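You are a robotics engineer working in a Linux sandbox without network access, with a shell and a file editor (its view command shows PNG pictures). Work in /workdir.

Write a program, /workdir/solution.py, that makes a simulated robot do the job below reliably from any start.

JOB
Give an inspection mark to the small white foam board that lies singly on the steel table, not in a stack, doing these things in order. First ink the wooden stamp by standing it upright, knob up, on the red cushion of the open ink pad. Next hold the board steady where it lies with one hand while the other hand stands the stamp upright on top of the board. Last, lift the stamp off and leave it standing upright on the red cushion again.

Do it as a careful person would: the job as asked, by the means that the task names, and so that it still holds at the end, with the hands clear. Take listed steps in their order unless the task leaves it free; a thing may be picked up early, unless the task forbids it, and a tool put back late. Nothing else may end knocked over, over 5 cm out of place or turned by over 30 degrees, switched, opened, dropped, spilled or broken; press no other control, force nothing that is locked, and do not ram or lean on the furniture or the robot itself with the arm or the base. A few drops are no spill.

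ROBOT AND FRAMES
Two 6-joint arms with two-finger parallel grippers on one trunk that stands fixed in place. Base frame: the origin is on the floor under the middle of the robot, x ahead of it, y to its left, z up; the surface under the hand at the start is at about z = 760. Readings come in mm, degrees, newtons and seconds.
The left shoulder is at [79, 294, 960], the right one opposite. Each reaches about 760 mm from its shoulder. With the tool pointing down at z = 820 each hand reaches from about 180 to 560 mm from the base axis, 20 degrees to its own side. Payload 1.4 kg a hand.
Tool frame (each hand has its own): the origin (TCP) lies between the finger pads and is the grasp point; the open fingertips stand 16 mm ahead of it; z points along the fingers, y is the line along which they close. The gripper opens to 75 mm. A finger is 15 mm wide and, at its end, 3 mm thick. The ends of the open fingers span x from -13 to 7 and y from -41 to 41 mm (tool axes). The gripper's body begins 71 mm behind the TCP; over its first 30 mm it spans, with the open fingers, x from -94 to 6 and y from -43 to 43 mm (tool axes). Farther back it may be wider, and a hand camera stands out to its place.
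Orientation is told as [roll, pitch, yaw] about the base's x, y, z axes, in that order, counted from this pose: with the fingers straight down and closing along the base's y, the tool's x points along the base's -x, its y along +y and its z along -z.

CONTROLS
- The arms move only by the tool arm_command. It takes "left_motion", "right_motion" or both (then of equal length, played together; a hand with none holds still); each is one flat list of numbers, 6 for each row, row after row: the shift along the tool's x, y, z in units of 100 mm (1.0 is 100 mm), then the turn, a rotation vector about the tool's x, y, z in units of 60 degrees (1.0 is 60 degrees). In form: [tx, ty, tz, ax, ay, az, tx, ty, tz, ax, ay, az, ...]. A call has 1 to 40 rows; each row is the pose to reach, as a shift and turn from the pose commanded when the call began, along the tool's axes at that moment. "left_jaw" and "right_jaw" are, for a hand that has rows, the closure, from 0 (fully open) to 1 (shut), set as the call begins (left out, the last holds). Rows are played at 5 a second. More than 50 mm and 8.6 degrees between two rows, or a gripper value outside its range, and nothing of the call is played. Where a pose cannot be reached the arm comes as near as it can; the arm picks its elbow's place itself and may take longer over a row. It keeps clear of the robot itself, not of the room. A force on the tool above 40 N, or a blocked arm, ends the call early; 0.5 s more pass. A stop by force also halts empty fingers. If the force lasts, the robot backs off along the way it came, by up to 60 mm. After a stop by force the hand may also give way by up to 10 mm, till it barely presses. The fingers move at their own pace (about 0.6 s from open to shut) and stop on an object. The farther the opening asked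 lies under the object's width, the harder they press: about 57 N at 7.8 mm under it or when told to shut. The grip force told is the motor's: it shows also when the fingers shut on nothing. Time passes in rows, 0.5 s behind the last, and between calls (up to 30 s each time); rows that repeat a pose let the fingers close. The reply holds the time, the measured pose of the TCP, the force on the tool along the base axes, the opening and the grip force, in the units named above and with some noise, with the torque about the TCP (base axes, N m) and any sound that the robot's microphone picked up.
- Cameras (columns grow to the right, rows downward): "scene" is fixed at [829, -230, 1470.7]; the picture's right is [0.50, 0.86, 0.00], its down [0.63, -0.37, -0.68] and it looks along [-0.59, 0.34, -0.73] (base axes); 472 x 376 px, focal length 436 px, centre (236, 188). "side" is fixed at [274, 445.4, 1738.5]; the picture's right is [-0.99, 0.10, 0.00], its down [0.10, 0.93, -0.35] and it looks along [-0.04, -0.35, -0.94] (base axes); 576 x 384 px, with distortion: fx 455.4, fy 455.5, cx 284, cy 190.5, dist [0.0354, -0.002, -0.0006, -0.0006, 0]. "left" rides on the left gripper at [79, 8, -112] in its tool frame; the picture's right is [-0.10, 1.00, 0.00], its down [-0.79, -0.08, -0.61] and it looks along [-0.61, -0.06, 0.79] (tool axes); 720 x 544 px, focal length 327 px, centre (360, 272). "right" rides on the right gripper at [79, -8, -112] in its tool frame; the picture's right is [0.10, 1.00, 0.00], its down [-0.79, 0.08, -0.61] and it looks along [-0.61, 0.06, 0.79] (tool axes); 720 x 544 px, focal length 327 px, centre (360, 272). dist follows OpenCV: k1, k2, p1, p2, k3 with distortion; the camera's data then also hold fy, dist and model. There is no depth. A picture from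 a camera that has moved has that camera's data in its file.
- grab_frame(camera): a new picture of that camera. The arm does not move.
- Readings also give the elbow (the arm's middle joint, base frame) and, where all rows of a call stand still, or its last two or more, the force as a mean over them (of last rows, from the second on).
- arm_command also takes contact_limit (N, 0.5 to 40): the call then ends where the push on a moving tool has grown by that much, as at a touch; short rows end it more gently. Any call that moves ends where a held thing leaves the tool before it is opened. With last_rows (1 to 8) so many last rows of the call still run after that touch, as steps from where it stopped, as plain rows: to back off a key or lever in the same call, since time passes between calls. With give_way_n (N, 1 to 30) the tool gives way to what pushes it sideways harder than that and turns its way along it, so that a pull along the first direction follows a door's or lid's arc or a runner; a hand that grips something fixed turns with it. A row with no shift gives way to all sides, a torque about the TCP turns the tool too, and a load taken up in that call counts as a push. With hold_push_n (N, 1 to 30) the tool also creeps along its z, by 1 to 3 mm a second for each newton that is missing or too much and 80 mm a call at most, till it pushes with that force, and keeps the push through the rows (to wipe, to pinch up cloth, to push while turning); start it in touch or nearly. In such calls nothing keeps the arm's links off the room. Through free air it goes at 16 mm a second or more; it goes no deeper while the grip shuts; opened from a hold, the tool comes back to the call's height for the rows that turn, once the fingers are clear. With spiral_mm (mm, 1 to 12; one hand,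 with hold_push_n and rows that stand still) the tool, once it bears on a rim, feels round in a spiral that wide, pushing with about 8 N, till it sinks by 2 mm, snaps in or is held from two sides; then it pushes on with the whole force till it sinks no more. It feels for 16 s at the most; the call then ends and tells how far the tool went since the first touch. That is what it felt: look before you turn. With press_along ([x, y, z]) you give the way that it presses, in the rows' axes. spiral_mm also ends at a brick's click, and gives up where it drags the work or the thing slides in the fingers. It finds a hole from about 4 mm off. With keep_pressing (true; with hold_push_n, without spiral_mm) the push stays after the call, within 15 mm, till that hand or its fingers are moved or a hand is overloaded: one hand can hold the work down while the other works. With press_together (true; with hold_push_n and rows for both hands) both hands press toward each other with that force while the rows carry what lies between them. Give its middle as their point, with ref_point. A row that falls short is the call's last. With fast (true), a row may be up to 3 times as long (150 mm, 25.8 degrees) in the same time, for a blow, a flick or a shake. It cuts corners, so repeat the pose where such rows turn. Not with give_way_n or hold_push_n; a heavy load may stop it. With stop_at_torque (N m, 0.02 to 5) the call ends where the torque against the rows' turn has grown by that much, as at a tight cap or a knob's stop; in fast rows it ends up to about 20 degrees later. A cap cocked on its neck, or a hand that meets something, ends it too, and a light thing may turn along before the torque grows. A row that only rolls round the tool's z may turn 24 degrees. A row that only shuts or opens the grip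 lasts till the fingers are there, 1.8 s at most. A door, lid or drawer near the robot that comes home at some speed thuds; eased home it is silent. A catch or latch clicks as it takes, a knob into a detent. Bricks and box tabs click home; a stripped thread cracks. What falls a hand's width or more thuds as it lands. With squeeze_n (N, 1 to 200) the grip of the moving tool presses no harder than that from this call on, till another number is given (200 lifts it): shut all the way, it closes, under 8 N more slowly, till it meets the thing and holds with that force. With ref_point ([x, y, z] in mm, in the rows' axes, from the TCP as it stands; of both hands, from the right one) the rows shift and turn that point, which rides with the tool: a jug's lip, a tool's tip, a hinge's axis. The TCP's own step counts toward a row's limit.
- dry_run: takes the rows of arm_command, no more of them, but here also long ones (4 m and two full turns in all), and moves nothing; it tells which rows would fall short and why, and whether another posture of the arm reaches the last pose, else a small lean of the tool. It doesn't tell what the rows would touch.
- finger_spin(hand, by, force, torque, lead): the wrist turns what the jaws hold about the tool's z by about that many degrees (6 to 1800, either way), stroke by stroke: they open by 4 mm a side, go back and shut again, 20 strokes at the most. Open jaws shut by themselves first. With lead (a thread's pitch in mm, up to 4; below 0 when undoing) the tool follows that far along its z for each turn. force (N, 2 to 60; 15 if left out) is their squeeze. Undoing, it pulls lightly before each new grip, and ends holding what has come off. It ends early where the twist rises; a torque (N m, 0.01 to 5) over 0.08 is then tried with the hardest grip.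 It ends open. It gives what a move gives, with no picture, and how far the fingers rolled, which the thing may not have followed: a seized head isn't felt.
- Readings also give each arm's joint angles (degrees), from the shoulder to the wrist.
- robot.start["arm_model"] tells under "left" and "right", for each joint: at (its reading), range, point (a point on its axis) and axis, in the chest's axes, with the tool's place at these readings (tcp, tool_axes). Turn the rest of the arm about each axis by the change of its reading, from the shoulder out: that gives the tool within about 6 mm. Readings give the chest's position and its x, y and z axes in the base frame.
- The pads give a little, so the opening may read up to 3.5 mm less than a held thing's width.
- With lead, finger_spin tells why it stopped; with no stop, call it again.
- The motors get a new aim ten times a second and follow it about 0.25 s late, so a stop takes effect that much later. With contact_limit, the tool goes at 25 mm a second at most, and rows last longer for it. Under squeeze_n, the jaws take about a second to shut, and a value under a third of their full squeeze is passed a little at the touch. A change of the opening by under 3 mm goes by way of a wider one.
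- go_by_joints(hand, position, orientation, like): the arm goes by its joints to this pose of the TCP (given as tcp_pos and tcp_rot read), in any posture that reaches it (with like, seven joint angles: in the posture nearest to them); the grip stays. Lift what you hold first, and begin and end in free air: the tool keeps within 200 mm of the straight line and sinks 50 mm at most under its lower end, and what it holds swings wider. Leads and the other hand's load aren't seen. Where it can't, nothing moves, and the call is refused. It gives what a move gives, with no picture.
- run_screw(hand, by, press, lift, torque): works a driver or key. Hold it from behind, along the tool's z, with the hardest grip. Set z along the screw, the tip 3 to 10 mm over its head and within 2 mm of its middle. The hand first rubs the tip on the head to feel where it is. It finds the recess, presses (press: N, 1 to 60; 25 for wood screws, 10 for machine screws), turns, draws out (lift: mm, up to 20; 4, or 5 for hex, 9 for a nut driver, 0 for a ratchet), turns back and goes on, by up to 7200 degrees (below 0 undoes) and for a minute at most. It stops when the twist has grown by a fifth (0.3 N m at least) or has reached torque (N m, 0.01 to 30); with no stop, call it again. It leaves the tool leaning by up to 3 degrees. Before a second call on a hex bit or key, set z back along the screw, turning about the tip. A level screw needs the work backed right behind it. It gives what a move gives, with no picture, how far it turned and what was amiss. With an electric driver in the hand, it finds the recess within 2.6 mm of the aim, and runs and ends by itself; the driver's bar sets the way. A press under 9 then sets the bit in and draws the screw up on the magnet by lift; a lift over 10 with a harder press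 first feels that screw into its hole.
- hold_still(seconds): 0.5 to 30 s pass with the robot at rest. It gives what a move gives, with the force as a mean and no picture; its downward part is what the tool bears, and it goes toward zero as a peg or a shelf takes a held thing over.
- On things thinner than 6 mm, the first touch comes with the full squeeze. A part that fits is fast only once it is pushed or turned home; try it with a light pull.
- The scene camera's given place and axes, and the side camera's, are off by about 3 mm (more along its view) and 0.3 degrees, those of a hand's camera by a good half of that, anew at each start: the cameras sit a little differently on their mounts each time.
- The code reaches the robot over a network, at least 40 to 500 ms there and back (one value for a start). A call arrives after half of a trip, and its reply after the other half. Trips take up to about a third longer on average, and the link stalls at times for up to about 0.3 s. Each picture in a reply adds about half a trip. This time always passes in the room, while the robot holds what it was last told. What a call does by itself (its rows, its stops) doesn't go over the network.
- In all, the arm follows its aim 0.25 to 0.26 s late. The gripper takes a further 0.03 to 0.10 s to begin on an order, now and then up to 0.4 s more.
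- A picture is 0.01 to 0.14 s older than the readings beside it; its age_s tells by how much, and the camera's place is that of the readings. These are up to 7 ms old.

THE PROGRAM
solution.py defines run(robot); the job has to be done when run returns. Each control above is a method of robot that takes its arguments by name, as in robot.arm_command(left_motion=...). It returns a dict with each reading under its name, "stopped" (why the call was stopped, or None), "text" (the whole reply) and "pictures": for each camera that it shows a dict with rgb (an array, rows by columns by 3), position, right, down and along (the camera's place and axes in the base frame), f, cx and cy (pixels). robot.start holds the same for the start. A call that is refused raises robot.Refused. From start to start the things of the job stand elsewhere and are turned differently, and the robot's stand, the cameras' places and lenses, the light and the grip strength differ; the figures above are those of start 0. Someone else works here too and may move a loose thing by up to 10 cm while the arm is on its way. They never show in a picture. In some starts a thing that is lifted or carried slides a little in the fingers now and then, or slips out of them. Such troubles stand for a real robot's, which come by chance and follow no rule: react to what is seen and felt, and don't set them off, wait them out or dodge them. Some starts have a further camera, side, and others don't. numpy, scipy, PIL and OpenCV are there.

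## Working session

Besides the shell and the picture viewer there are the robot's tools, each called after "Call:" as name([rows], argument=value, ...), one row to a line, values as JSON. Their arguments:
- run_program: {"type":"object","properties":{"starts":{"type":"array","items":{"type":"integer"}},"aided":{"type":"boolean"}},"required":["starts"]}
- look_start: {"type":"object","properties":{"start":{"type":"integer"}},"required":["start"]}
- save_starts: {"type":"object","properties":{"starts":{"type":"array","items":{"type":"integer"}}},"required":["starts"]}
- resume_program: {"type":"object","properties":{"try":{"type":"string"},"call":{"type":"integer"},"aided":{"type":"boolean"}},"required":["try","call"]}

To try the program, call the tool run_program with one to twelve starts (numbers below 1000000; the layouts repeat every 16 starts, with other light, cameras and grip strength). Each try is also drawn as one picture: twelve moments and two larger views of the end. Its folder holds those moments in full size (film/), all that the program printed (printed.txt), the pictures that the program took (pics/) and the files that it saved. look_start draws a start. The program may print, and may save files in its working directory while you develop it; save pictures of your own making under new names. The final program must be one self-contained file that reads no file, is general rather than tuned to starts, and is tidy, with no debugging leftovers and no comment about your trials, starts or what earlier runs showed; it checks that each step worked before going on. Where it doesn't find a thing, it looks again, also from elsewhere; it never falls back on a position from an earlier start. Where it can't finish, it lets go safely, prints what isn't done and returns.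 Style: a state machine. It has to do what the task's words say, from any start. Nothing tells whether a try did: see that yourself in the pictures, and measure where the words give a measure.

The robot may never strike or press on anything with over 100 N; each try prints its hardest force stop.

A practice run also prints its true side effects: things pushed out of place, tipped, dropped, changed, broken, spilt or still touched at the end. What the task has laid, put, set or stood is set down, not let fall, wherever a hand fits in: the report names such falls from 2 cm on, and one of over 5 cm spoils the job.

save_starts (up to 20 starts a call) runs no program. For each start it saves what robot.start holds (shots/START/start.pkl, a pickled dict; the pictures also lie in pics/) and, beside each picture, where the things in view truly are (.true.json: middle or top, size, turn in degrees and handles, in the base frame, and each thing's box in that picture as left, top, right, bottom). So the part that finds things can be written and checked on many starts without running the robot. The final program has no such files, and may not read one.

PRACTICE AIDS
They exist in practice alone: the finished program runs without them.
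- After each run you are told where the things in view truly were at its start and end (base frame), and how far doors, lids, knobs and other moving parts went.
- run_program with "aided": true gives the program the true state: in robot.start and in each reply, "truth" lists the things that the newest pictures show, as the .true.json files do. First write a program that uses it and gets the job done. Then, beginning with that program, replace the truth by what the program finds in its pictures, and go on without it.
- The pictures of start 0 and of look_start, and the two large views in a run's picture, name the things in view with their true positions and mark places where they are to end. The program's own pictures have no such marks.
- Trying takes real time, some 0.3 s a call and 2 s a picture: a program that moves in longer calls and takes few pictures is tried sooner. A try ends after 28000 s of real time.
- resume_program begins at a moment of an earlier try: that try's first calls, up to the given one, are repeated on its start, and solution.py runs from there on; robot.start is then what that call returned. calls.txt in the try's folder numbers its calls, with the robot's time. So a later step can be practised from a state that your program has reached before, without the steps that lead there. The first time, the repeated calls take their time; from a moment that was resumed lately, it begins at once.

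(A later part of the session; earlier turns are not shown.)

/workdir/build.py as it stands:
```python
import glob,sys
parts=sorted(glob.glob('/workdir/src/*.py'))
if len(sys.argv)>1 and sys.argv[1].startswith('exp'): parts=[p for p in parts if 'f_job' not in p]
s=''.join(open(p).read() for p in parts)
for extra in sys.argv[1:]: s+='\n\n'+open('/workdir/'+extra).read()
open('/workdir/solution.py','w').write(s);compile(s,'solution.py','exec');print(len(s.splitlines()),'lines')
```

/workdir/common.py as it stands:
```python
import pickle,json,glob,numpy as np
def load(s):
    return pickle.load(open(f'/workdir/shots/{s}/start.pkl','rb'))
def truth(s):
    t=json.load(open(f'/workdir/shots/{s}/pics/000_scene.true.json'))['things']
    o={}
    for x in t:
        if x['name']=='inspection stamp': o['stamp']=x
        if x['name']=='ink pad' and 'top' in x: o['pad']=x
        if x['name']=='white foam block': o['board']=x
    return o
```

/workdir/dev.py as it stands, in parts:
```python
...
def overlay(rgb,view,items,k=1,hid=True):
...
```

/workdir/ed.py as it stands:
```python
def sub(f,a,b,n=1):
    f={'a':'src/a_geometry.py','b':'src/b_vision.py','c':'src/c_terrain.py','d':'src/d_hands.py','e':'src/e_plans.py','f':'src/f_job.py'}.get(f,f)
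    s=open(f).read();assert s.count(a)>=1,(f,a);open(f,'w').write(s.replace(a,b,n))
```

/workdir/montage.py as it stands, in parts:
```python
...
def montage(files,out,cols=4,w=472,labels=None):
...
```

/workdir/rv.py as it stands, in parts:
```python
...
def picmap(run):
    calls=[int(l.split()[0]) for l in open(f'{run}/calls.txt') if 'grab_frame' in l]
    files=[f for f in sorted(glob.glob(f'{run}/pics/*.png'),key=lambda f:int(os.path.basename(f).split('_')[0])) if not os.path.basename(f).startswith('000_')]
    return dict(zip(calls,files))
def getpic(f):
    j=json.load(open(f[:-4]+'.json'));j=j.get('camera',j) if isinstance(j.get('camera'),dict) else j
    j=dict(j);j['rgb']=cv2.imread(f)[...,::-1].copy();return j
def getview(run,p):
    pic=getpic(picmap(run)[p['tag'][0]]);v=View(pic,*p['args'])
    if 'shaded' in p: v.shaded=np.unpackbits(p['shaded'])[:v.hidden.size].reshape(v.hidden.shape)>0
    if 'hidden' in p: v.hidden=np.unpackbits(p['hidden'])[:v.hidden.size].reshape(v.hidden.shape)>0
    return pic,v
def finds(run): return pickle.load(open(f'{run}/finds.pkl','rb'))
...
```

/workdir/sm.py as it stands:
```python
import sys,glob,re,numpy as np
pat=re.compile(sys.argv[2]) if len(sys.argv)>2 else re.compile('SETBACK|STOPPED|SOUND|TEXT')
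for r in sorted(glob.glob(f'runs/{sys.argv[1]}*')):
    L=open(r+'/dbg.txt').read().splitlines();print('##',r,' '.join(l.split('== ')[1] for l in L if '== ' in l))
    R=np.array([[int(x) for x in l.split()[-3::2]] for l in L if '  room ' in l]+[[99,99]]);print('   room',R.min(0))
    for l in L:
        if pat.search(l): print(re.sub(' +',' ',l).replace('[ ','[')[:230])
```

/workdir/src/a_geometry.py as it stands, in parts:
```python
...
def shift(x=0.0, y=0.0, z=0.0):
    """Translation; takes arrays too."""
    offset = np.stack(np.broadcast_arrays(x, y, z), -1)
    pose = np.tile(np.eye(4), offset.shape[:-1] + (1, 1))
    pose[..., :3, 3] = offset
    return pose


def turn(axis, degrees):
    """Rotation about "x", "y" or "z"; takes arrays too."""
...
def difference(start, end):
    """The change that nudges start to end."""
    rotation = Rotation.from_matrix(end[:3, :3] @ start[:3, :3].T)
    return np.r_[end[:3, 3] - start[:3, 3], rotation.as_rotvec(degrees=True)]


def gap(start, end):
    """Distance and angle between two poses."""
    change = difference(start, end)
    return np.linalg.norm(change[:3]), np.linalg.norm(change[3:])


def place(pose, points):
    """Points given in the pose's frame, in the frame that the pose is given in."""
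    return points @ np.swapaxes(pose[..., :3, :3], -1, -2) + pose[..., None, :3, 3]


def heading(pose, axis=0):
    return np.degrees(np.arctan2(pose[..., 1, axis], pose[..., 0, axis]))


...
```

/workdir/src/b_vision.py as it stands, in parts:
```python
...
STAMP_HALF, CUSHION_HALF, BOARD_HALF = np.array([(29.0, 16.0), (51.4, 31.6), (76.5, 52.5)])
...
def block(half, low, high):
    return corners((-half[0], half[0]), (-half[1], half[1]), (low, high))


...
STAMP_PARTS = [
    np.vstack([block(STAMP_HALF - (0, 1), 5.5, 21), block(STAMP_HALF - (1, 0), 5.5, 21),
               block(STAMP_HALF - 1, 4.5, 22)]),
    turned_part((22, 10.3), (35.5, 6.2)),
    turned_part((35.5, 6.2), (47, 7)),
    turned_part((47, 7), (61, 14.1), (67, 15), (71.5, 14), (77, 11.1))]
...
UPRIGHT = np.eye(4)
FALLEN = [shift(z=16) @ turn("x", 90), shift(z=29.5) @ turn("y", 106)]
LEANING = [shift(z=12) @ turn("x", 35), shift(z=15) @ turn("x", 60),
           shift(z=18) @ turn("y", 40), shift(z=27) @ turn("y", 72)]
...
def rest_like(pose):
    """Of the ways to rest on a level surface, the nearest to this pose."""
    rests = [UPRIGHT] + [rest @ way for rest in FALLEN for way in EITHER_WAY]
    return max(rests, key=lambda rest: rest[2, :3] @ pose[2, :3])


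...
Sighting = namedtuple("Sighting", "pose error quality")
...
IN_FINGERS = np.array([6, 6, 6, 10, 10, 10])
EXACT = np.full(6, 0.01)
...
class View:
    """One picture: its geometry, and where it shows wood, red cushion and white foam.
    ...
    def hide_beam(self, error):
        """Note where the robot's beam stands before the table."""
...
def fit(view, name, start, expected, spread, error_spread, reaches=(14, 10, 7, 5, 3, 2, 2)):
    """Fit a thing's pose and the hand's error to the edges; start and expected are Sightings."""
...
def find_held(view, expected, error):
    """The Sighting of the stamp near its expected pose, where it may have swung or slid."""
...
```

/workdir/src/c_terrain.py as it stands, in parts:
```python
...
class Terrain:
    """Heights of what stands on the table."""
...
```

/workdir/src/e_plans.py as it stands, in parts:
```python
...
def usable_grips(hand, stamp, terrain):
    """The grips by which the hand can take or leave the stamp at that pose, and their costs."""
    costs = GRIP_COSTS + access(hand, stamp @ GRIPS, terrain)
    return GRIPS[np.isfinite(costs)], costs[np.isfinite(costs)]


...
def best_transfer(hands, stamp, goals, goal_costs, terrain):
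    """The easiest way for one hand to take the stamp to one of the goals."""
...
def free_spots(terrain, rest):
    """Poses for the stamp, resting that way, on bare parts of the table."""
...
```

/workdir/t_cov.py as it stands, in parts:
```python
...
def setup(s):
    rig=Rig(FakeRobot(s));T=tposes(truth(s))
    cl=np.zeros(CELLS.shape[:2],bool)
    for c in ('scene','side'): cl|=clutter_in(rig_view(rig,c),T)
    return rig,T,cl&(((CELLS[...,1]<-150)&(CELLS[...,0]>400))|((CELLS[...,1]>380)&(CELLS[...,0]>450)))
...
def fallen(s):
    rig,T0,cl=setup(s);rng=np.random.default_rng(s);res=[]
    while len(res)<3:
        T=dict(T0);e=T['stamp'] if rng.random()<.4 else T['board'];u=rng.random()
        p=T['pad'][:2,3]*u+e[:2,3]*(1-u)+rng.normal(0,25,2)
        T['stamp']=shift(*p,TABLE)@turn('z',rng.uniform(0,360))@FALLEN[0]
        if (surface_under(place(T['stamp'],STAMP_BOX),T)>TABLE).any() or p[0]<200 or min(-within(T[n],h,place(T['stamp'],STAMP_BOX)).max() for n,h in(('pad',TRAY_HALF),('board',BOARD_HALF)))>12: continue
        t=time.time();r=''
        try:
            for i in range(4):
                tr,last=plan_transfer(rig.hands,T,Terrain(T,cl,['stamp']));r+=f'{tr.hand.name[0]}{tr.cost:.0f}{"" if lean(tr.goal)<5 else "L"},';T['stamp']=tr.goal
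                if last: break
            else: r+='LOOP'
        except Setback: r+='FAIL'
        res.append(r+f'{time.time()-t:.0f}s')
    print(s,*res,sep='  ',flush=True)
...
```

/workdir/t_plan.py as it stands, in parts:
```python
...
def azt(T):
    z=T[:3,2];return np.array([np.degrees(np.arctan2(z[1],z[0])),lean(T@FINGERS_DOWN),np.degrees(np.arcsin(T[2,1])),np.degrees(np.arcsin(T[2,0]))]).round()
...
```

View /workdir/runs/030_start47/film/11_250s.png

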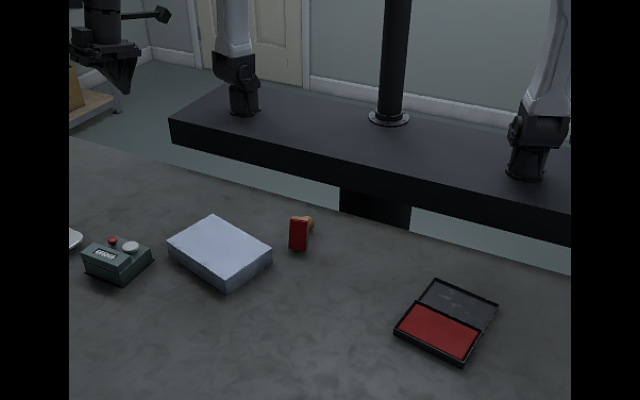

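```bash
cd /workdir && cat > t_end.py <<'EOF'
from t_cov import *
rig,T,cl=setup(47);T['board']=shift(414,-135,794)@turn('z',76)
T['stamp']=shift(345,-22,760)@turn('z',188)@FALLEN[1]
ter=Terrain(T,cl,['stamp']);hands=rig.hands
for h in hands:
    g,c=usable_grips(h,T['stamp'],ter);print(h.name,len(g))
    for i in np.argsort(c)[:8]: print('  ',round(c[i],1),'in stamp',azt(g[i]),'world',azt(T['stamp']@g[i]),(T['stamp']@g[i])[:3,3])
for rest in (UPRIGHT,FALLEN[0],FALLEN[0]@turn('z',180),FALLEN[1],FALLEN[1]@turn('z',180)):
    sp=free_spots(ter,rest);r=best_transfer(hands,T['stamp'],sp,np.zeros(len(sp)),ter);print('to',rest[2,:3],r.cost)
sp=free_spots(ter,rest_like(T['stamp']));up=free_spots(ter,UPRIGHT)[::5]
t=time.time();n=0
for s in sp[::7]:
    r=best_transfer(hands,s,up,np.zeros(len(up)),ter)
    if r.hand: print(s[:2,3],heading(s,2).round(),r.hand.name,round(r.cost,1),azt(r.grip))
    n+=1
    if time.time()-t>100: break
print(n,len(sp[::7]))
EOF
python t_end.py
```

```text
left 9
   9.0 in stamp [  0.0  90.0 -90.0   0.0] world [ 8.0 16.0 16.0 -0.0] [323.9 -18.9 821.1]
   9.0 in stamp [ 15.0  90.0 -90.0   0.0] world [-36.0  22.0  16.0 -14.0] [323.6 -14.8 820.1]
   9.0 in stamp [ 30.0  90.0 -90.0   0.0] world [-56.0  34.0  16.0 -29.0] [323.6 -11.1 818.1]
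   9.0 in stamp [ 45.0  90.0 -90.0   0.0] world [-67.0  47.0  16.0 -43.0] [324.0  -8.1 815.2]
   9.0 in stamp [ 15.0  90.0 -90.0   0.0] world [-36.0  22.0  16.0 -14.0] [324.7 -22.8 820.1]
   9.0 in stamp [  0.0  90.0 -90.0   0.0] world [ 8.0 16.0 16.0 -0.0] [325.0 -26.8 821.1]
   9.0 in stamp [ 30.0  90.0 -90.0   0.0] world [-56.0  34.0  16.0 -29.0] [324.8 -19.1 818.1]
   9.0 in stamp [ 60.0  90.0 -90.0   0.0] world [-73.0  61.0  16.0 -56.0] [324.7  -5.8 811.7]
right 10
   9.0 in stamp [-30.0  90.0  90.0  -0.0] world [ 72.0  34.0 -16.0 -29.0] [326.4 -30.4 818.1]
   9.0 in stamp [-15.0  90.0  90.0  -0.0] world [ 52.0  22.0 -16.0 -14.0] [325.3 -26.9 820.1]
   9.0 in stamp [ 0.0 90.0 90.0 -0.0] world [  8.0  16.0 -16.0   0.0] [324.4 -22.9 821.1]
   9.0 in stamp [15.0 90.0 90.0 -0.0] world [-36.0  22.0 -16.0  14.0] [323.8 -18.7 821.0]
   9.0 in stamp [-15.0  90.0  90.0  -0.0] world [ 52.0  22.0 -16.0 -14.0] [326.4 -34.8 820.1]
   9.0 in stamp [-30.0  90.0  90.0  -0.0] world [ 72.0  34.0 -16.0 -29.0] [327.5 -38.3 818.1]
   9.0 in stamp [15.0 90.0 90.0 -0.0] world [-36.0  22.0 -16.0  14.0] [325.0 -26.6 821.0]
   9.0 in stamp [ 0.0 90.0 90.0 -0.0] world [  8.0  16.0 -16.0   0.0] [325.5 -30.8 821.1]
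to [ 0.0  0.0  1.0] inf
to [ 0.0  1.0  0.0] 10.706005519487116
to [ 0.0 -1.0  0.0] 9.021956327090608
to [-1.0  0.0 -0.3] 9.0
to [ 1.0  0.0 -0.3] inf
55 55
```

```bash
cd /workdir && python - <<'EOF'
from ed import sub
sub('b','shift(z=29.5) @ turn("y", 106)','shift(z=33.8) @ turn("y", 106.5)')
s=open('t_cov.py').read()
s=s.replace("@FALLEN[0]\n","@FALLEN[int(os.environ.get('REST',0))]\n")
open('t_cov.py','w').write(s)
EOF
grep -n "LEANING" src/*.py | head -3; python - <<'EOF'
from dev import *
for r in FALLEN+LEANING:
    print(r[2,3], min(place(r,np.vstack(STAMP_PARTS+[block(STAMP_HALF-2,0,5)]))[:,2]))
EOF
python t_end.py | tail -32; time REST=1 python t_cov.py fallen
```

```text
src/b_vision.py:60:LEANING = [shift(z=12) @ turn("x", 35), shift(z=15) @ turn("x", 60),
src/b_vision.py:471:        yield as_known + anywhere(view, name, error, things, FALLEN + LEANING), ANYWHERE_LOOSE
16.0 0.0
33.8 0.029905450040025983
12.0 3.9699298910853553
15.0 2.875644347017859
18.0 0.6447345384634389
27.0 1.1189544965027594
   9.0 in stamp [15.0 90.0 90.0 -0.0] world [-35.0  22.0 -16.0  14.0] [324.7 -26.7 825.2]
   9.0 in stamp [-15.0  90.0  90.0  -0.0] world [ 51.0  22.0 -16.0 -14.0] [326.1 -34.8 824.2]
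   9.0 in stamp [ 0.0 90.0 90.0 -0.0] world [  8.0  16.0 -16.0   0.0] [325.3 -30.8 825.2]
   9.0 in stamp [-30.0  90.0  90.0  -0.0] world [ 72.0  34.0 -16.0 -29.0] [327.2 -38.4 822.2]
   9.0 in stamp [15.0 90.0 90.0 -0.0] world [-35.0  22.0 -16.0  14.0] [323.6 -18.7 825.2]
to [ 0.0  0.0  1.0] inf
to [ 0.0  1.0  0.0] 10.687214865431667
to [ 0.0 -1.0  0.0] 9.021337063337228
to [-1.0  0.0 -0.3] 9.0
to [ 1.0  0.0 -0.3] inf
[ 216.5 -212.0] 60.0 left 11.2 [-0.0 60.0  0.0 60.0]
[ 235.0 -143.1] -90.0 right 11.0 [  0.0  67.0   0.0 -67.0]
[203.0 -63.5] 30.0 left 10.8 [  0.0  67.0   0.0 -67.0]
[235.0 -36.9] 90.0 left 11.2 [-0.0 60.0  0.0 60.0]
[ 216.5   32.0] -60.0 right 11.2 [  0.0  67.0   0.0 -67.0]
[ 235.0  171.9] -90.0 right 11.0 [-0.0 60.0  0.0 60.0]
[ 235.0  278.1] 90.0 left 10.8 [  0.0  67.0   0.0 -67.0]
[ 261.5 -167.0] 60.0 left 11.3 [-0.0 60.0  0.0 60.0]
[280.0 -98.1] -90.0 right 11.2 [  0.0  67.0   0.0 -67.0]
[ 298.5 -122.0] 120.0 left 12.3 [-0.0 67.0  0.0 67.0]
[248.0 -18.5] 30.0 left 10.9 [  0.0  67.0   0.0 -67.0]
[ 298.5   32.0] -120.0 right 12.1 [-0.0 67.0  0.0 67.0]
[ 280.0    8.1] 90.0 left 11.2 [-0.0 60.0  0.0 60.0]
[306.5 -32.0] 60.0 left 11.0 [  0.0  67.0   0.0 -67.0]
[ 343.5   13.0] 120.0 left 11.2 [-0.0 60.0  0.0 60.0]
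[ 343.5  167.0] -120.0 left 10.8 [  0.0  67.0   0.0 -67.0]
[ 370.0    8.1] 90.0 left 12.3 [-0.0 67.0  0.0 67.0]
[ 402.0   71.5] 150.0 left 12.2 [-0.0 67.0  0.0 67.0]
[ 447.0   63.5] -150.0 right 11.0 [-0.0 60.0  0.0 60.0]
[ 478.5   13.0] 120.0 left 12.2 [-0.0 67.0  0.0 67.0]
[ 496.9   90.0] 180.0 right 11.1 [-0.0 60.0  0.0 60.0]
55 55
0  l20L,l12,l0,13s  l20L,l12,l0,12s  l20L,l12,l0,13s
1  r20L,r12,l0,15s  l20L,l11,l0,14s  l20L,l11,14s
3  l12,l0,6s  l13,l0,8s  r20L,r12,l0,15s
2  l20L,r12,l0,13s  l21L,l11,15s  l20L,l11,16s
5  l20L,l11,l0,11s  l12,l0,6s  l20L,l11,l0,11s
4  l21L,l12,l0,16s  r20L,r12,l0,15s  l21L,l12,l0,18s
6  l20L,l11,l0,7s  l21L,l12,l0,8s  l21L,l11,l0,7s
7  r20L,r11,l0,10s  l21L,l12,l0,12s  l21L,l12,l0,14s
8  l20L,r12,l0,10s  l20L,r12,l0,12s  l21L,l12,l0,9s
9  r13,r0,8s  r20L,r12,r0,14s  r20L,l12,l0,14s
10  r20L,r10,16s  r10,9s  r12,8s
11  l14,l0,4s  l21L,l12,l0,8s  l21L,r12,l0,8s
12  r21L,r12,l0,9s  l21L,l12,l0,9s  l21L,l12,l0,9s
13  r22L,r10,11s  l22L,l11,14s  l21L,l11,11s
14  l20L,l11,l0,14s  l20L,l11,l0,15s  r20L,r12,l0,13s
15  r20L,r12,l0,11s  r20L,r12,l0,12s  l21L,l12,l0,12s
real	4m45.745s
user	9m3.873s
sys	0m1.069s
```

```bash
cd /workdir && python mkflt.py 47=drop3:0.3:x:0 49=drop1:0.4:y:80 50=drop2:0.6:y:-80 && python build.py dbg.py flt.py
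```

```text
1738 lines
```

Call:
run_program(starts=[47,49,50], aided=true)

```text
start 47: the program ran to its end; ended at 341 s after 171 calls; force stops 0; side effects: none; picture: runs/031_start47/film.png
truly, at the start (base frame, mm): inspection stamp middle [357.0, -186.0, 798.0], turned 89.0 degrees; ink pad top [419.0, 249.0, 774.0], turned 81.0 degrees; white foam block middle [496.0, -132.0, 777.0], turned -104.0 degrees; count key middle [489.0, -258.0, 797.0], slid to -0.0 (shut 0.0, open 5.0); zero key middle [489.0, -297.0, 797.0], slid to -0.0 (shut 0.0, open 5.0); tally counter middle [505.0, -275.0, 783.0], turned -90.0 degrees; ink pad middle [383.0, 255.0, 768.0], turned 81.0 degrees; check scale tare button middle [496.0, -511.0, 779.0], slid to -0.0 (shut 0.0, open 2.0); check scale middle [585.0, -460.0, 769.0], turned -93.0 degrees; second hooked bottom flap middle [530.0, 406.0, 773.0], turned to 2.5 degrees (shut 90.0, open 0.0); second hooked bottom flap middle [543.0, 408.0, 789.0], turned to 3.7 degrees (shut 90.0, open 0.0); second hooked bottom flap middle [541.0, 410.0, 786.0], turned to 3.5 degrees (shut 90.0, open 0.0); second hooked bottom flap middle [540.0, 412.0, 783.0], turned to 2.7 degrees (shut 90.0, open 0.0); second hooked bottom flap middle [539.0, 413.0, 779.0], turned to 2.5 degrees (shut 90.0, open 0.0); second hooked bottom flap middle [559.0, 407.0, 791.0], turned to 2.5 degrees (shut 90.0, open 0.0); second hooked bottom flap middle [538.0, 415.0, 776.0], turned to 2.3 degrees (shut 90.0, open 0.0)
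truly, at the end (base frame, mm): inspection stamp middle [418.0, 249.0, 812.0], turned 81.0 degrees; ink pad top [419.0, 249.0, 774.0], turned 81.0 degrees; white foam block middle [497.0, -133.0, 777.0], turned -104.0 degrees; ink pad middle [383.0, 255.0, 768.0], turned 81.0 degrees; zero key middle [489.0, -297.0, 797.0], slid to -0.0 (shut 0.0, open 5.0); count key middle [489.0, -258.0, 797.0], slid to -0.0 (shut 0.0, open 5.0); check scale tare button middle [496.0, -511.0, 779.0], slid to -0.0 (shut 0.0, open 2.0); second hooked bottom flap middle [530.0, 406.0, 773.0], turned to 2.5 degrees (shut 90.0, open 0.0); second hooked bottom flap middle [543.0, 408.0, 789.0], turned to 3.7 degrees (shut 90.0, open 0.0); tally counter middle [505.0, -275.0, 783.0], turned -90.0 degrees; gold label sticker middle [495.0, -595.0, 760.0], turned -90.0 degrees; check scale middle [585.0, -460.0, 769.0], turned -93.0 degrees; gold label sticker middle [495.0, -635.0, 760.0], turned -90.0 degrees; gold label sticker middle [535.0, -595.0, 760.0], turned -90.0 degrees; sticker backing card middle [535.0, -615.0, 760.0], turned -90.0 degrees; gold label sticker middle [535.0, -635.0, 760.0], turned -90.0 degrees
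truly, parts that move: count key slides from 0 (shut) to 5 (open) mm: -0 at the start, -0 to -0 on the way, -0 at the end; zero key slides from 0 (shut) to 5 (open) mm: -0 at the start, -0 to -0 on the way, -0 at the end; check scale tare button slides from 0 (shut) to 2 (open) mm: -0 at the start, -0 to -0 on the way, -0 at the end; second hooked bottom flap turns from 90 (shut) to 0 (open) degrees: 2.5 at the start, 2.5 to 2.5 on the way, 2.5 at the end; second hooked bottom flap turns from 90 (shut) to 0 (open) degrees: 3.7 at the start, 3.7 to 3.7 on the way, 3.7 at the end; second hooked bottom flap turns from 90 (shut) to 0 (open) degrees: 3.5 at the start, 3.5 to 3.5 on the way, 3.5 at the end; second hooked bottom flap turns from 90 (shut) to 0 (open) degrees: 2.7 at the start, 2.7 to 2.7 on the way, 2.7 at the end; second hooked bottom flap turns from 90 (shut) to 0 (open) degrees: 2.5 at the start, 2.5 to 2.5 on the way, 2.5 at the end
Could not leave the stamp on the cushion: the left arm stopped short: injected.
Could not stand the stamp where it is easier to take: the stamp does not come down square.
The board is marked, and the stamp stands on its cushion.

start 49: the program ran to its end; ended at 267 s after 124 calls; force stops 0; side effects: none; picture: runs/031_start49/film.png
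truly, at the start (base frame, mm): inspection stamp middle [445.0, -92.0, 798.0], turned 5.0 degrees; ink pad top [377.0, 333.0, 774.0], turned 111.0 degrees; white foam block middle [531.0, 86.0, 777.0], turned -161.0 degrees; ink pad middle [343.0, 320.0, 768.0], turned 111.0 degrees; check scale tare button middle [546.0, -460.0, 779.0], slid to -0.0 (shut 0.0, open 2.0); zero key middle [539.0, -247.0, 797.0], slid to -0.0 (shut 0.0, open 5.0); second hooked bottom flap middle [580.0, 456.0, 773.0], turned to 2.5 degrees (shut 90.0, open 0.0); second hooked bottom flap middle [593.0, 458.0, 789.0], turned to 3.7 degrees (shut 90.0, open 0.0); second hooked bottom flap middle [591.0, 460.0, 786.0], turned to 3.5 degrees (shut 90.0, open 0.0); second hooked bottom flap middle [590.0, 462.0, 783.0], turned to 2.7 degrees (shut 90.0, open 0.0); second hooked bottom flap middle [589.0, 463.0, 779.0], turned to 2.5 degrees (shut 90.0, open 0.0); count key middle [539.0, -208.0, 797.0], slid to -0.0 (shut 0.0, open 5.0); second hooked bottom flap middle [588.0, 465.0, 776.0], turned to 2.3 degrees (shut 90.0, open 0.0); second hooked bottom flap middle [608.0, 457.0, 791.0], turned to 2.5 degrees (shut 90.0, open 0.0); bottom tongue flap middle [589.0, 480.0, 791.0], turned to -3.5 degrees (shut 90.0, open 0.0); second hooked bottom flap middle [586.0, 462.0, 764.0], turned to 1.2 degrees (shut 90.0, open 0.0)
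truly, at the end (base frame, mm): inspection stamp middle [383.0, 332.0, 812.0], turned -68.0 degrees; ink pad top [384.0, 333.0, 774.0], turned 112.0 degrees; white foam block middle [439.0, 73.0, 777.0], turned -162.0 degrees; ink pad middle [350.0, 320.0, 768.0], turned 112.0 degrees; zero key middle [539.0, -247.0, 797.0], slid to -0.0 (shut 0.0, open 5.0); count key middle [539.0, -208.0, 797.0], slid to -0.0 (shut 0.0, open 5.0); second hooked bottom flap middle [580.0, 456.0, 773.0], turned to 2.5 degrees (shut 90.0, open 0.0); bottom tongue flap middle [578.0, 478.0, 775.0], turned to -2.6 degrees (shut 90.0, open 0.0); bottom tongue flap middle [589.0, 480.0, 791.0], turned to -3.5 degrees (shut 90.0, open 0.0); bottom tongue flap middle [587.0, 481.0, 788.0], turned to -3.8 degrees (shut 90.0, open 0.0); second hooked bottom flap middle [593.0, 458.0, 789.0], turned to 3.7 degrees (shut 90.0, open 0.0); second hooked bottom flap middle [591.0, 460.0, 786.0], turned to 3.5 degrees (shut 90.0, open 0.0); second hooked bottom flap middle [582.0, 458.0, 770.0], turned to 2.2 degrees (shut 90.0, open 0.0); bottom tongue flap middle [586.0, 483.0, 785.0], turned to -3.2 degrees (shut 90.0, open 0.0); second hooked bottom flap middle [590.0, 462.0, 783.0], turned to 2.7 degrees (shut 90.0, open 0.0); bottom tongue flap middle [585.0, 485.0, 781.0], turned to -2.5 degrees (shut 90.0, open 0.0)
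truly, parts that move: check scale tare button slides from 0 (shut) to 2 (open) mm: -0 at the start, -0 to -0 on the way, -0 at the end; zero key slides from 0 (shut) to 5 (open) mm: -0 at the start, -0 to -0 on the way, -0 at the end; second hooked bottom flap turns from 90 (shut) to 0 (open) degrees: 2.5 at the start, 2.5 to 2.5 on the way, 2.5 at the end; second hooked bottom flap turns from 90 (shut) to 0 (open) degrees: 3.7 at the start, 3.7 to 3.7 on the way, 3.7 at the end; second hooked bottom flap turns from 90 (shut) to 0 (open) degrees: 3.5 at the start, 3.5 to 3.5 on the way, 3.5 at the end; second hooked bottom flap turns from 90 (shut) to 0 (open) degrees: 2.7 at the start, 2.7 to 2.7 on the way, 2.7 at the end; second hooked bottom flap turns from 90 (shut) to 0 (open) degrees: 2.5 at the start, 2.5 to 2.5 on the way, 2.5 at the end; count key slides from 0 (shut) to 5 (open) mm: -0 at the start, -0 to -0 on the way, -0 at the end
Could not ink the stamp on the cushion: the left arm stopped short: injected.
Could not stand the stamp where it is easier to take: the stamp does not show in the fingers.
The board is marked, and the stamp stands on its cushion.

start 50: the program ran to its end; ended at 376 s after 170 calls; force stops 0; side effects: none; picture: runs/031_start50/film.png
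truly, at the start (base frame, mm): inspection stamp middle [392.0, -122.0, 798.0], turned 90.0 degrees; ink pad top [454.0, 217.0, 774.0], turned -5.0 degrees; white foam block middle [501.0, 18.0, 777.0], turned 95.0 degrees; count key middle [539.0, -208.0, 797.0], slid to -0.0 (shut 0.0, open 5.0); ink pad middle [457.0, 253.0, 768.0], turned -5.0 degrees; zero key middle [539.0, -247.0, 797.0], slid to -0.0 (shut 0.0, open 5.0); tally counter middle [555.0, -225.0, 783.0], turned -90.0 degrees
truly, at the end (base frame, mm): inspection stamp middle [458.0, 217.0, 812.0], turned -5.0 degrees; ink pad top [459.0, 216.0, 774.0], turned -5.0 degrees; white foam block middle [501.0, 20.0, 777.0], turned 95.0 degrees; ink pad middle [462.0, 252.0, 768.0], turned -5.0 degrees; check scale tare button middle [546.0, -461.0, 779.0], slid to -0.0 (shut 0.0, open 2.0); zero key middle [539.0, -247.0, 797.0], slid to -0.0 (shut 0.0, open 5.0); count key middle [539.0, -208.0, 797.0], slid to -0.0 (shut 0.0, open 5.0); gold label sticker middle [545.0, -545.0, 760.0], turned -90.0 degrees; tally counter middle [555.0, -225.0, 783.0], turned -90.0 degrees; second hooked bottom flap middle [623.0, 453.0, 798.0], turned to 3.6 degrees (shut 90.0, open 0.0); gold label sticker middle [545.0, -585.0, 760.0], turned -90.0 degrees; gold label sticker middle [585.0, -545.0, 760.0], turned -90.0 degrees; check scale middle [635.0, -410.0, 769.0], turned -93.0 degrees; sticker backing card middle [585.0, -565.0, 760.0], turned -90.0 degrees; gold label sticker middle [585.0, -585.0, 760.0], turned -90.0 degrees; gift carton blank middle [660.0, 454.0, 775.0], turned -106.0 degrees
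truly, parts that move: count key slides from 0 (shut) to 5 (open) mm: -0 at the start, -0 to -0 on the way, -0 at the end; zero key slides from 0 (shut) to 5 (open) mm: -0 at the start, -0 to -0 on the way, -0 at the end; second hooked bottom flap turns from 90 (shut) to 0 (open) degrees: 2.5 at the start, 2.5 to 2.5 on the way, 2.5 at the end; bottom tongue flap turns from 90 (shut) to 0 (open) degrees: -2.6 at the start, -2.6 to -2.6 on the way, -2.6 at the end; bottom tongue flap turns from 90 (shut) to 0 (open) degrees: -3.5 at the start, -3.5 to -3.5 on the way, -3.5 at the end; second hooked bottom flap turns from 90 (shut) to 0 (open) degrees: 3.7 at the start, 3.7 to 3.7 on the way, 3.7 at the end; bottom tongue flap turns from 90 (shut) to 0 (open) degrees: -3.8 at the start, -3.8 to -3.8 on the way, -3.8 at the end; second hooked bottom flap turns from 90 (shut) to 0 (open) degrees: 3.5 at the start, 3.5 to 3.5 on the way, 3.5 at the end
Could not stand the stamp on the held board: the left arm stopped short: injected.
The board is marked, and the stamp stands on its cushion.
```

```bash
cd /workdir && python sm.py 031 && grep -B26 -A10 'come down square' runs/031_start47/dbg.txt | sed 's/  */ /g; s/\[ /[/g' | cut -c1-200; echo; grep -B14 -A12 'does not show' runs/031_start49/dbg.txt | sed 's/  */ /g; s/\[ /[/g' | cut -c1-200
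```

```text
## runs/031_start47 survey fetch ink hold mark put_back recover survey fetch stop_over recover survey fetch fetch stop_over fetch put_back survey
   room [30 37]
[67 t 128] !! SETBACK put_back the left arm stopped short: injected
[104 t 203] !! SETBACK stop_over the stamp does not come down square
## runs/031_start49 survey fetch ink recover survey fetch stop_over recover survey fetch ink hold hold mark put_back survey
   room [28 35]
[20 t 45] !! SETBACK ink the left arm stopped short: injected
[39 t 97] !! SETBACK stop_over the stamp does not show in the fingers
## runs/031_start50 survey fetch ink hold mark recover survey fetch stop_over fetch stop_over fetch ink hold mark put_back survey
   room [24 35]
[49 t 110] !! SETBACK mark the left arm stopped short: injected
[82 t 170] l settle [-0.6 -0.0 1.5 0.0 -0.0 -0.5]
[83 t 173] l set_opening 0 19.0 34.5
[84 t 175] l glide [-2.2 1.5 -6.2 0.3 0.8 0.0] lag [-0.2 -1.3 -0.4 -0.0 0.0 -0.1] F [-1.0, 0.3, -2.8]
[85 t 175] held (85, 'left') q0.86 [492.2 -29.8 792.0] yaw 75 lean 90.3 d [-0.2 1.5 2.0 0.2 -0.6 -1.0] | true [530.0, -28.0, 790.0] yaw 76.0 tilt 92 foot 773.0
[85 t 175] == stop_over
[87 t 181] held (87, 'left') q0.85 [394.1 -32.5 802.5] yaw 151 lean 89.5 d [1.2 -0.9 -0.2 0.3 -0.5 1.2] | true [413.0, 14.0, 795.0] yaw 150.0 tilt 89 foot 778.0
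[88 t 183] l glide [-1.8 0.4 -2.7 0.2 0.4 -0.0] lag [0.3 0.4 0.1 -0.4 -0.4 0.4] F [-1.3, -1.0, 1.6]
[89 t 184] l glide [-1.1 0.7 -2.0 0.2 0.3 -0.2] lag [0.2 -0.6 -0.1 -0.4 -0.2 0.1] F [1.9, -2.4, -2.1]
[89 t 184] l settle [-1.1 0.7 -2.0 0.2 0.3 -0.2]
[90 t 186] l touch_down [6.5 -6.0 7.8 -1.8 -2.0 0.4] F [-2.6, 2.4, 6.2]
[91 t 186] held (91, 'left') q0.71 [402.9 -40.4 785.2] yaw 150 lean 89.7 d [-0.0 -0.8 -0.2 0.5 -0.8 -0.1] | true [423.0, 5.0, 777.0] yaw 149.0 tilt 91 foot 759.0
[92 t 189] l glide [-0.1 2.5 -2.2 -0.0 0.2 0.1] lag [-0.2 -1.0 -0.7 0.5 0.3 -0.2] F [0.4, -0.3, -4.0]
[93 t 189] held (93, 'left') q0.82 [405.4 -37.9 803.8] yaw 152 lean 91.9 d [2.7 0.0 0.9 -3.5 -2.0 1.5] | true [421.0, 7.0, 793.0] yaw 149.0 tilt 91 foot 775.0
[94 t 190] l glide [-1.6 -1.5 -1.1 0.0 0.4 -0.4] lag [-0.2 0.3 -0.1 -0.2 -0.0 0.2] F [-2.8, 2.7, 0.8]
[95 t 191] l glide [0.6 0.6 -0.5 0.1 0.1 0.1] lag [0.0 -0.3 0.3 -0.6 0.5 0.0] F [1.3, -1.5, -1.1]
[95 t 191] l settle [0.6 0.6 -0.5 0.1 0.1 0.1]
[96 t 194] l touch_down [7.6 -8.7 6.5 -2.0 -2.3 0.1] F [-0.1, -0.1, 4.4]
[97 t 194] held (97, 'left') q0.74 [403.0 -42.3 784.1] yaw 149 lean 90.3 d [-1.0 0.3 -0.4 1.6 2.0 -1.1] | true [422.0, 4.0, 777.0] yaw 148.0 tilt 89 foot 760.0
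[98 t 196] l glide [-0.2 0.4 -0.5 0.0 -0.0 0.1] lag [-0.1 -1.0 -0.4 0.2 0.0 -0.0] F [1.1, 0.2, -3.2]
[99 t 196] held (99, 'left') q0.86 [401.5 -41.0 803.4] yaw 149 lean 89.6 d [-1.4 0.9 -0.1 1.4 0.9 -0.2] | true [421.0, 4.0, 795.0] yaw 148.0 tilt 90 foot 777.0
[100 t 198] l glide [-0.8 -0.9 0.3 0.3 0.0 0.0] lag [0.0 0.5 0.5 -1.0 0.1 -0.2] F [1.7, -0.5, 1.8]
[100 t 198] l settle [-0.8 -0.9 0.3 0.3 0.0 0.0]
[101 t 200] l touch_down [7.1 -7.0 8.0 -1.9 -2.0 0.2] F [-1.9, 0.8, 5.6]
[102 t 200] held (102, 'left') q0.71 [403.3 -41.4 785.1] yaw 150 lean 90.0 d [-0.0 -0.7 -0.5 0.2 -1.0 -0.2] | true [423.0, 3.0, 777.0] yaw 149.0 tilt 91 foot 759.0
[103 t 203] l glide [0.6 0.7 0.4 0.2 0.1 -0.0] lag [0.1 -0.9 -0.2 -0.3 -0.2 -0.0] F [-0.5, 0.0, -3.6]
[104 t 203] held (104, 'left') q0.83 [406.5 -40.9 806.4] yaw 152 lean 91.7 d [2.7 -0.2 1.0 -3.1 -2.0 1.7] | true [422.0, 4.0, 795.0] yaw 149.0 tilt 91 foot 778.0
[104 t 203] !! SETBACK stop_over the stamp does not come down square
[104 t 203] == recover
[106 t 206] held (106, 'left') q0.87 [410.5 -39.2 797.3] yaw 178 lean 90.1 d [-2.7 -0.7 0.3 0.0 1.3 -1.4] | true [412.0, 11.0, 792.0] yaw 178.0 tilt 89 foot 773.0
[107 t 207] l glide [-0.9 0.1 -0.1 -0.1 0.2 0.2] lag [-0.1 0.6 0.1 -1.0 0.5 0.1] F [-0.9, 2.0, 1.4]
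[107 t 207] l settle [-0.9 0.1 -0.1 -0.1 0.2 0.2]
[108 t 209] l touch_down [7.4 -4.7 5.1 -1.3 -2.1 0.7] F [-1.8, 2.0, 4.1]
[109 t 209] held (109, 'left') q0.73 [425.5 -43.9 782.3] yaw 180 lean 90.1 d [2.4 -0.8 -0.2 1.2 -1.8 -0.8] | true [424.0, 6.0, 776.0] yaw 180.0 tilt 90 foot 760.0
[110 t 212] l glide [0.5 -0.9 -0.2 0.1 0.0 -0.2] lag [-0.1 -1.1 -0.2 0.2 -0.1 -0.1] F [0.5, -0.4, -1.9]
[111 t 212] held (111, 'left') q0.89 [425.4 -43.8 802.1] yaw -178 lean 91.0 d [-0.5 1.2 0.1 -1.0 1.2 2.1] | true [424.0, 5.0, 794.0] yaw 180.0 tilt 90 foot 778.0
[112 t 214] l glide [-1.9 1.3 0.1 0.1 0.2 -0.0] lag [0.2 -0.3 -0.0 -0.2 -0.1 0.2] F [1.1, -1.7, -1.4]
[113 t 215] l glide [-0.3 -0.6 -0.1 -0.0 0.1 -0.1] lag [0.2 0.4 -0.2 -1.0 0.1 0.1] F [-2.1, 4.5, 1.6]

[27 t 62] find (27, 'left') stamp q0.96 [407.2 120.2 776.0] yaw -137 lean 90.1 err [-0.0 0.0 1.1 -0.3 -1.7 -0.0] 0.5s | true [373.0, 153.0, 776.0] yaw 42.0 tilt 91 foot 759.0
[28 t 65] l travel [-0.7 -1.7 -1.2 -0.2 0.5 -0.3] q [20.0 -1.0 104.0 70.0 -1.0 5.0]
[28 t 65] == fetch
[29 t 73] l set_opening 62.0 61.7 0.2
[30 t 78] l travel [0.7 -2.2 0.8 -0.2 -0.2 -0.8] q [-16.0 -3.0 138.0 18.0 -16.0 29.0]
[31 t 78] find (31, 'left') stamp q0.97 [405.8 121.1 775.9] yaw -138 lean 90.2 err [0.8 -0.5 3.6 0.7 -1.5 0.3] 0.2s | true [373.0, 153.0, 776.0] yaw 42.0 tilt 91 foot 759.0
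[33 t 81] find (33, 'left') stamp q0.92 [405.3 120.5 776.0] yaw -137 lean 90.0 err [1.1 -0.2 3.3 1.1 -1.6 0.5] 0.3s | true [373.0, 153.0, 776.0] yaw 42.0 tilt 91 foot 759.0
[34 t 83] l glide [-0.8 0.3 -0.4 0.1 0.2 0.2] lag [0.3 0.5 0.2 0.1 -0.3 0.0] F [0.8, -1.6, 4.6]
[34 t 83] l settle [-0.8 0.3 -0.4 0.1 0.2 0.2]
[35 t 86] l set_opening 0 28.6 32.6
[36 t 87] l glide [-1.3 0.4 -1.7 -0.0 0.3 0.1] lag [0.2 -0.8 -0.6 0.3 -0.1 0.1] F [1.8, -0.1, -4.0]
[37 t 87] held (37, 'left') q0.75 [417.4 125.4 791.6] yaw -127 lean 91.7 d [13.4 4.5 -2.4 -1.6 -1.1 10.1] | true [371.0, 153.0, 793.0] yaw 42.0 tilt 91 foot 776.0
[37 t 87] == stop_over
[39 t 97] held (39, 'left') q0.54 [414.3 183.9 786.9] yaw 147 lean 2.6 d [1.5 3.4 1.3 2.4 -1.7 -3.0] | true [404.0, 176.0, 834.0] yaw -31.0 tilt 9 foot 791.0
[39 t 97] !! SETBACK stop_over the stamp does not show in the fingers
[39 t 97] == recover
[41 t 99] held (41, 'left') q0.63 [413.7 188.3 773.5] yaw 152 lean 2.8 d [0.1 8.1 -4.7 2.8 -0.1 2.5] | true [405.0, 176.0, 826.0] yaw -31.0 tilt 9 foot 784.0
[42 t 101] l glide [-0.3 0.6 -3.3 0.2 0.4 0.3] lag [-0.2 -1.3 0.7 -0.7 0.0 0.4] F [1.0, -1.9, -1.3]
[43 t 102] l glide [-0.5 0.8 -3.4 0.1 0.4 0.2] lag [-0.3 -1.4 0.6 -0.5 0.8 0.4] F [0.9, -0.3, -2.3]
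[44 t 104] l glide [-0.4 0.9 -1.8 0.1 0.3 0.2] lag [-0.3 -1.3 0.6 -0.3 0.9 0.3] F [1.0, -1.3, -2.8]
[44 t 104] l settle [-0.4 0.9 -1.8 0.1 0.3 0.2]
[47 t 109] l touch_down [1.5 -1.8 -12.1 -0.2 -0.8 -0.2] F [1.1, -1.3, 1.9]
[48 t 109] held (48, 'left') q0.56 [418.8 174.7 748.8] yaw 145 lean 2.7 d [1.2 -3.1 0.8 -1.9 -0.8 -5.0] | true [408.0, 168.0, 802.0] yaw -34.0 tilt 7 foot 760.0
[50 t 114] l set_opening 62.0 62.2 0.1
[51 t 114] held (51, 'left') q0.79 [409.0 175.7 758.5] yaw 146 lean 3.0 d [-10.4 0.3 9.5 4.9 0.8 1.3] | true [404.0, 170.0, 798.0] yaw -34.0 tilt 0 foot 760.0
[51 t 114] == survey
[51 t 114] l set_opening 62.0 62.2 0.1
```

```bash
cd /workdir && python - <<'EOF'
from rv import *
run='runs/031_start49';P=finds(run);ims=[];labs=[]
for c in (37,39):
    p=[p for p in P if p['tag'][0]==c][0];pic,v=getview(run,p)
    ims.append(overlay(pic['rgb'],v,[('stamp',Sighting(p['expected'],p['error'],0))])[:400,130:610]);labs.append(f'{c} expected')
    ims.append(overlay(pic['rgb'],v,[('stamp',Sighting(*p['result']))])[:400,130:610]);labs.append(f'{c} fit')
    st=Sighting(p['expected'],p['error'],0)
    for R in ((14,10,7,5,3,2,2),(7,5,3,2,2),(4,3,2,2)):
        r=fit(v,'stamp',st,st,IN_FINGERS,EXACT,R);print(c,R,round(r.quality,2),difference(st.pose,r.pose))
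montage(ims,'view/m.png',2,600,labs)
EOF
```

```text
37 (14, 10, 7, 5, 3, 2, 2) 0.75 [13.4  4.5 -2.4 -1.6 -1.1 10.1]
37 (7, 5, 3, 2, 2) 0.71 [ 1.8 -1.7  0.7 -2.0 -1.2 -0.8]
37 (4, 3, 2, 2) 0.68 [ 2.0 -1.6  0.7 -2.8 -0.4 -0.6]
39 (14, 10, 7, 5, 3, 2, 2) 0.54 [ 1.5  3.4  1.3  2.4 -1.7 -3.0]
39 (7, 5, 3, 2, 2) 0.54 [ 1.5  3.4  1.3  2.4 -1.7 -2.9]
39 (4, 3, 2, 2) 0.55 [ 1.6  3.5  1.2  2.3 -1.8 -0.8]
```

View /workdir/view/m.png

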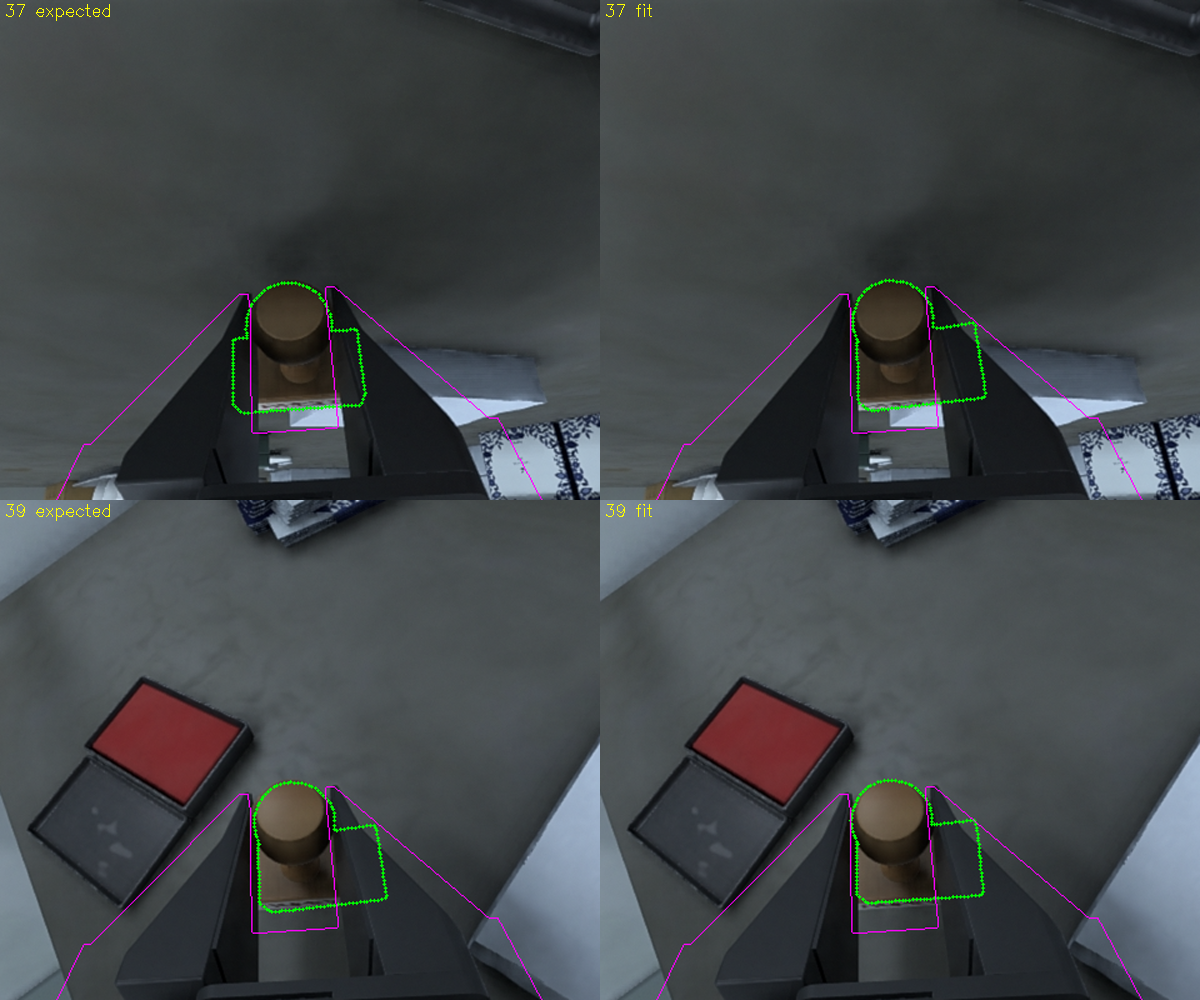

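```bash
cd /workdir && cat > t_h2.py <<'EOF'
import os
os.environ['OMP_NUM_THREADS']='1';os.environ['OPENBLAS_NUM_THREADS']='1'
from rv import *
from multiprocessing import Pool
cv2.setNumThreads(1)
g0=View._gripper
def one(run):
    out=[]
    for p in finds(run):
        if p['kind']!='held' or 'stamp' not in p['truth']: continue
        pic=getpic(picmap(run)[p['tag'][0]]);row=[]
        for d in (0,2,4):
            View._gripper=staticmethod(lambda o,d=d:g0(o-d))
            v=View(pic,*p['args']);v.hide_beam(p['error']);r=find_held(v,p['expected'],p['error'])
            row.append((r.quality,)+((np.nan,np.nan) if r.pose is None else gap(p['expected'],r.pose)))
        out.append((run[5:],p['tag'][0],p['args'][2],row))
    return out
if __name__=='__main__':
    runs=sorted(sum((glob.glob(f'runs/{a}*') for a in ('022','028','030','031')),[]))
    R=sum(Pool(2).map(one,runs,1),[]);A=np.array([r[3] for r in R])
    np.set_printoptions(precision=2)
    for k in range(3): print(k,len(A),'q',np.percentile(A[:,k,0],[0,2,10,50]),'d',np.nanpercentile(A[:,k,1],[50,90,98,100]),'a',np.nanpercentile(A[:,k,2],[50,90,98,100]))
    for r,a in zip(R,A):
        if np.nanmax(a[:,1])>7 or a[:,0].min()<0.65: print(r[:3],a.ravel())
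EOF
time python t_h2.py
```

```text
0 359 q [ 0.54  0.66  0.75  0.86] d [  1.12   3.59  10.29  17.76] a [  0.95   3.29   8.30  14.90]
1 359 q [ 0.62  0.68  0.75  0.86] d [  1.16   3.49   9.59  17.71] a [  0.95   3.21   7.12  14.88]
2 359 q [ 0.62  0.68  0.75  0.85] d [  1.21   3.63   8.27  17.76] a [  0.98   3.51   7.14  15.04]
('022_start13', 116, 28.5) [  0.72  17.76  14.90   0.73  17.71  14.88   0.70  17.76  15.04]
('022_start13', 126, 28.5) [ 0.65  1.10  1.84  0.65  1.08  1.87  0.65  1.13  2.39]
('022_start13', 129, 62.2) [ 0.62  5.54  9.25  0.62  5.54  9.25  0.62  5.54  9.25]
('022_start3', 76, 28.4) [  0.81  12.31  11.25   0.81  12.37  11.26   0.80  12.40  11.27]
('022_start5', 36, 19.2) [  0.89  13.55  10.66   0.89  13.55  10.70   0.92  13.21  11.40]
('022_start6', 80, 18.8) [ 0.82  8.39  8.96  0.83  8.37  9.01  0.83  8.38  9.20]
('022_start6', 139, 28.5) [ 0.65  6.86  4.53  0.65  6.83  4.34  0.64  6.73  3.63]
('022_start9', 81, 28.6) [  0.71  16.58  11.12   0.71  16.75  11.48   0.72  16.80  11.43]
('022_start9', 92, 62.6) [  0.84  16.54   5.20   0.84  16.54   5.20   0.84  16.54   5.20]
('030_start46', 41, 28.4) [ 0.63  1.97  1.39  0.71  3.33  2.02  0.68  2.99  2.17]
('031_start47', 147, 62.6) [ 0.96  7.08  2.14  0.96  7.08  2.14  0.96  7.08  2.14]
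('031_start49', 37, 28.6) [  0.75  14.32  10.30   0.75   1.98   2.90   0.77   1.55   2.33]
('031_start49', 39, 28.6) [ 0.54  3.93  4.14  0.69  9.82  2.49  0.74  4.33  4.13]
('031_start49', 41, 28.6) [ 0.63  9.43  3.74  0.78  5.08  4.56  0.71  3.88  4.15]
('031_start49', 48, 28.6) [ 0.56  3.43  5.38  0.67  3.05  5.14  0.79  2.67  4.78]
('031_start49', 51, 62.2) [  0.79  14.11   5.09   0.79  14.11   5.09   0.79  14.11   5.09]
('031_start49', 110, 26.4) [ 0.84  7.61  2.04  0.84  7.34  1.93  0.83  7.71  2.03]
('031_start50', 97, 28.5) [  0.78  10.45   8.52   0.77  10.53   8.55   0.77  10.61   8.58]
real	2m21.466s
user	4m17.015s
sys	0m1.794s
```

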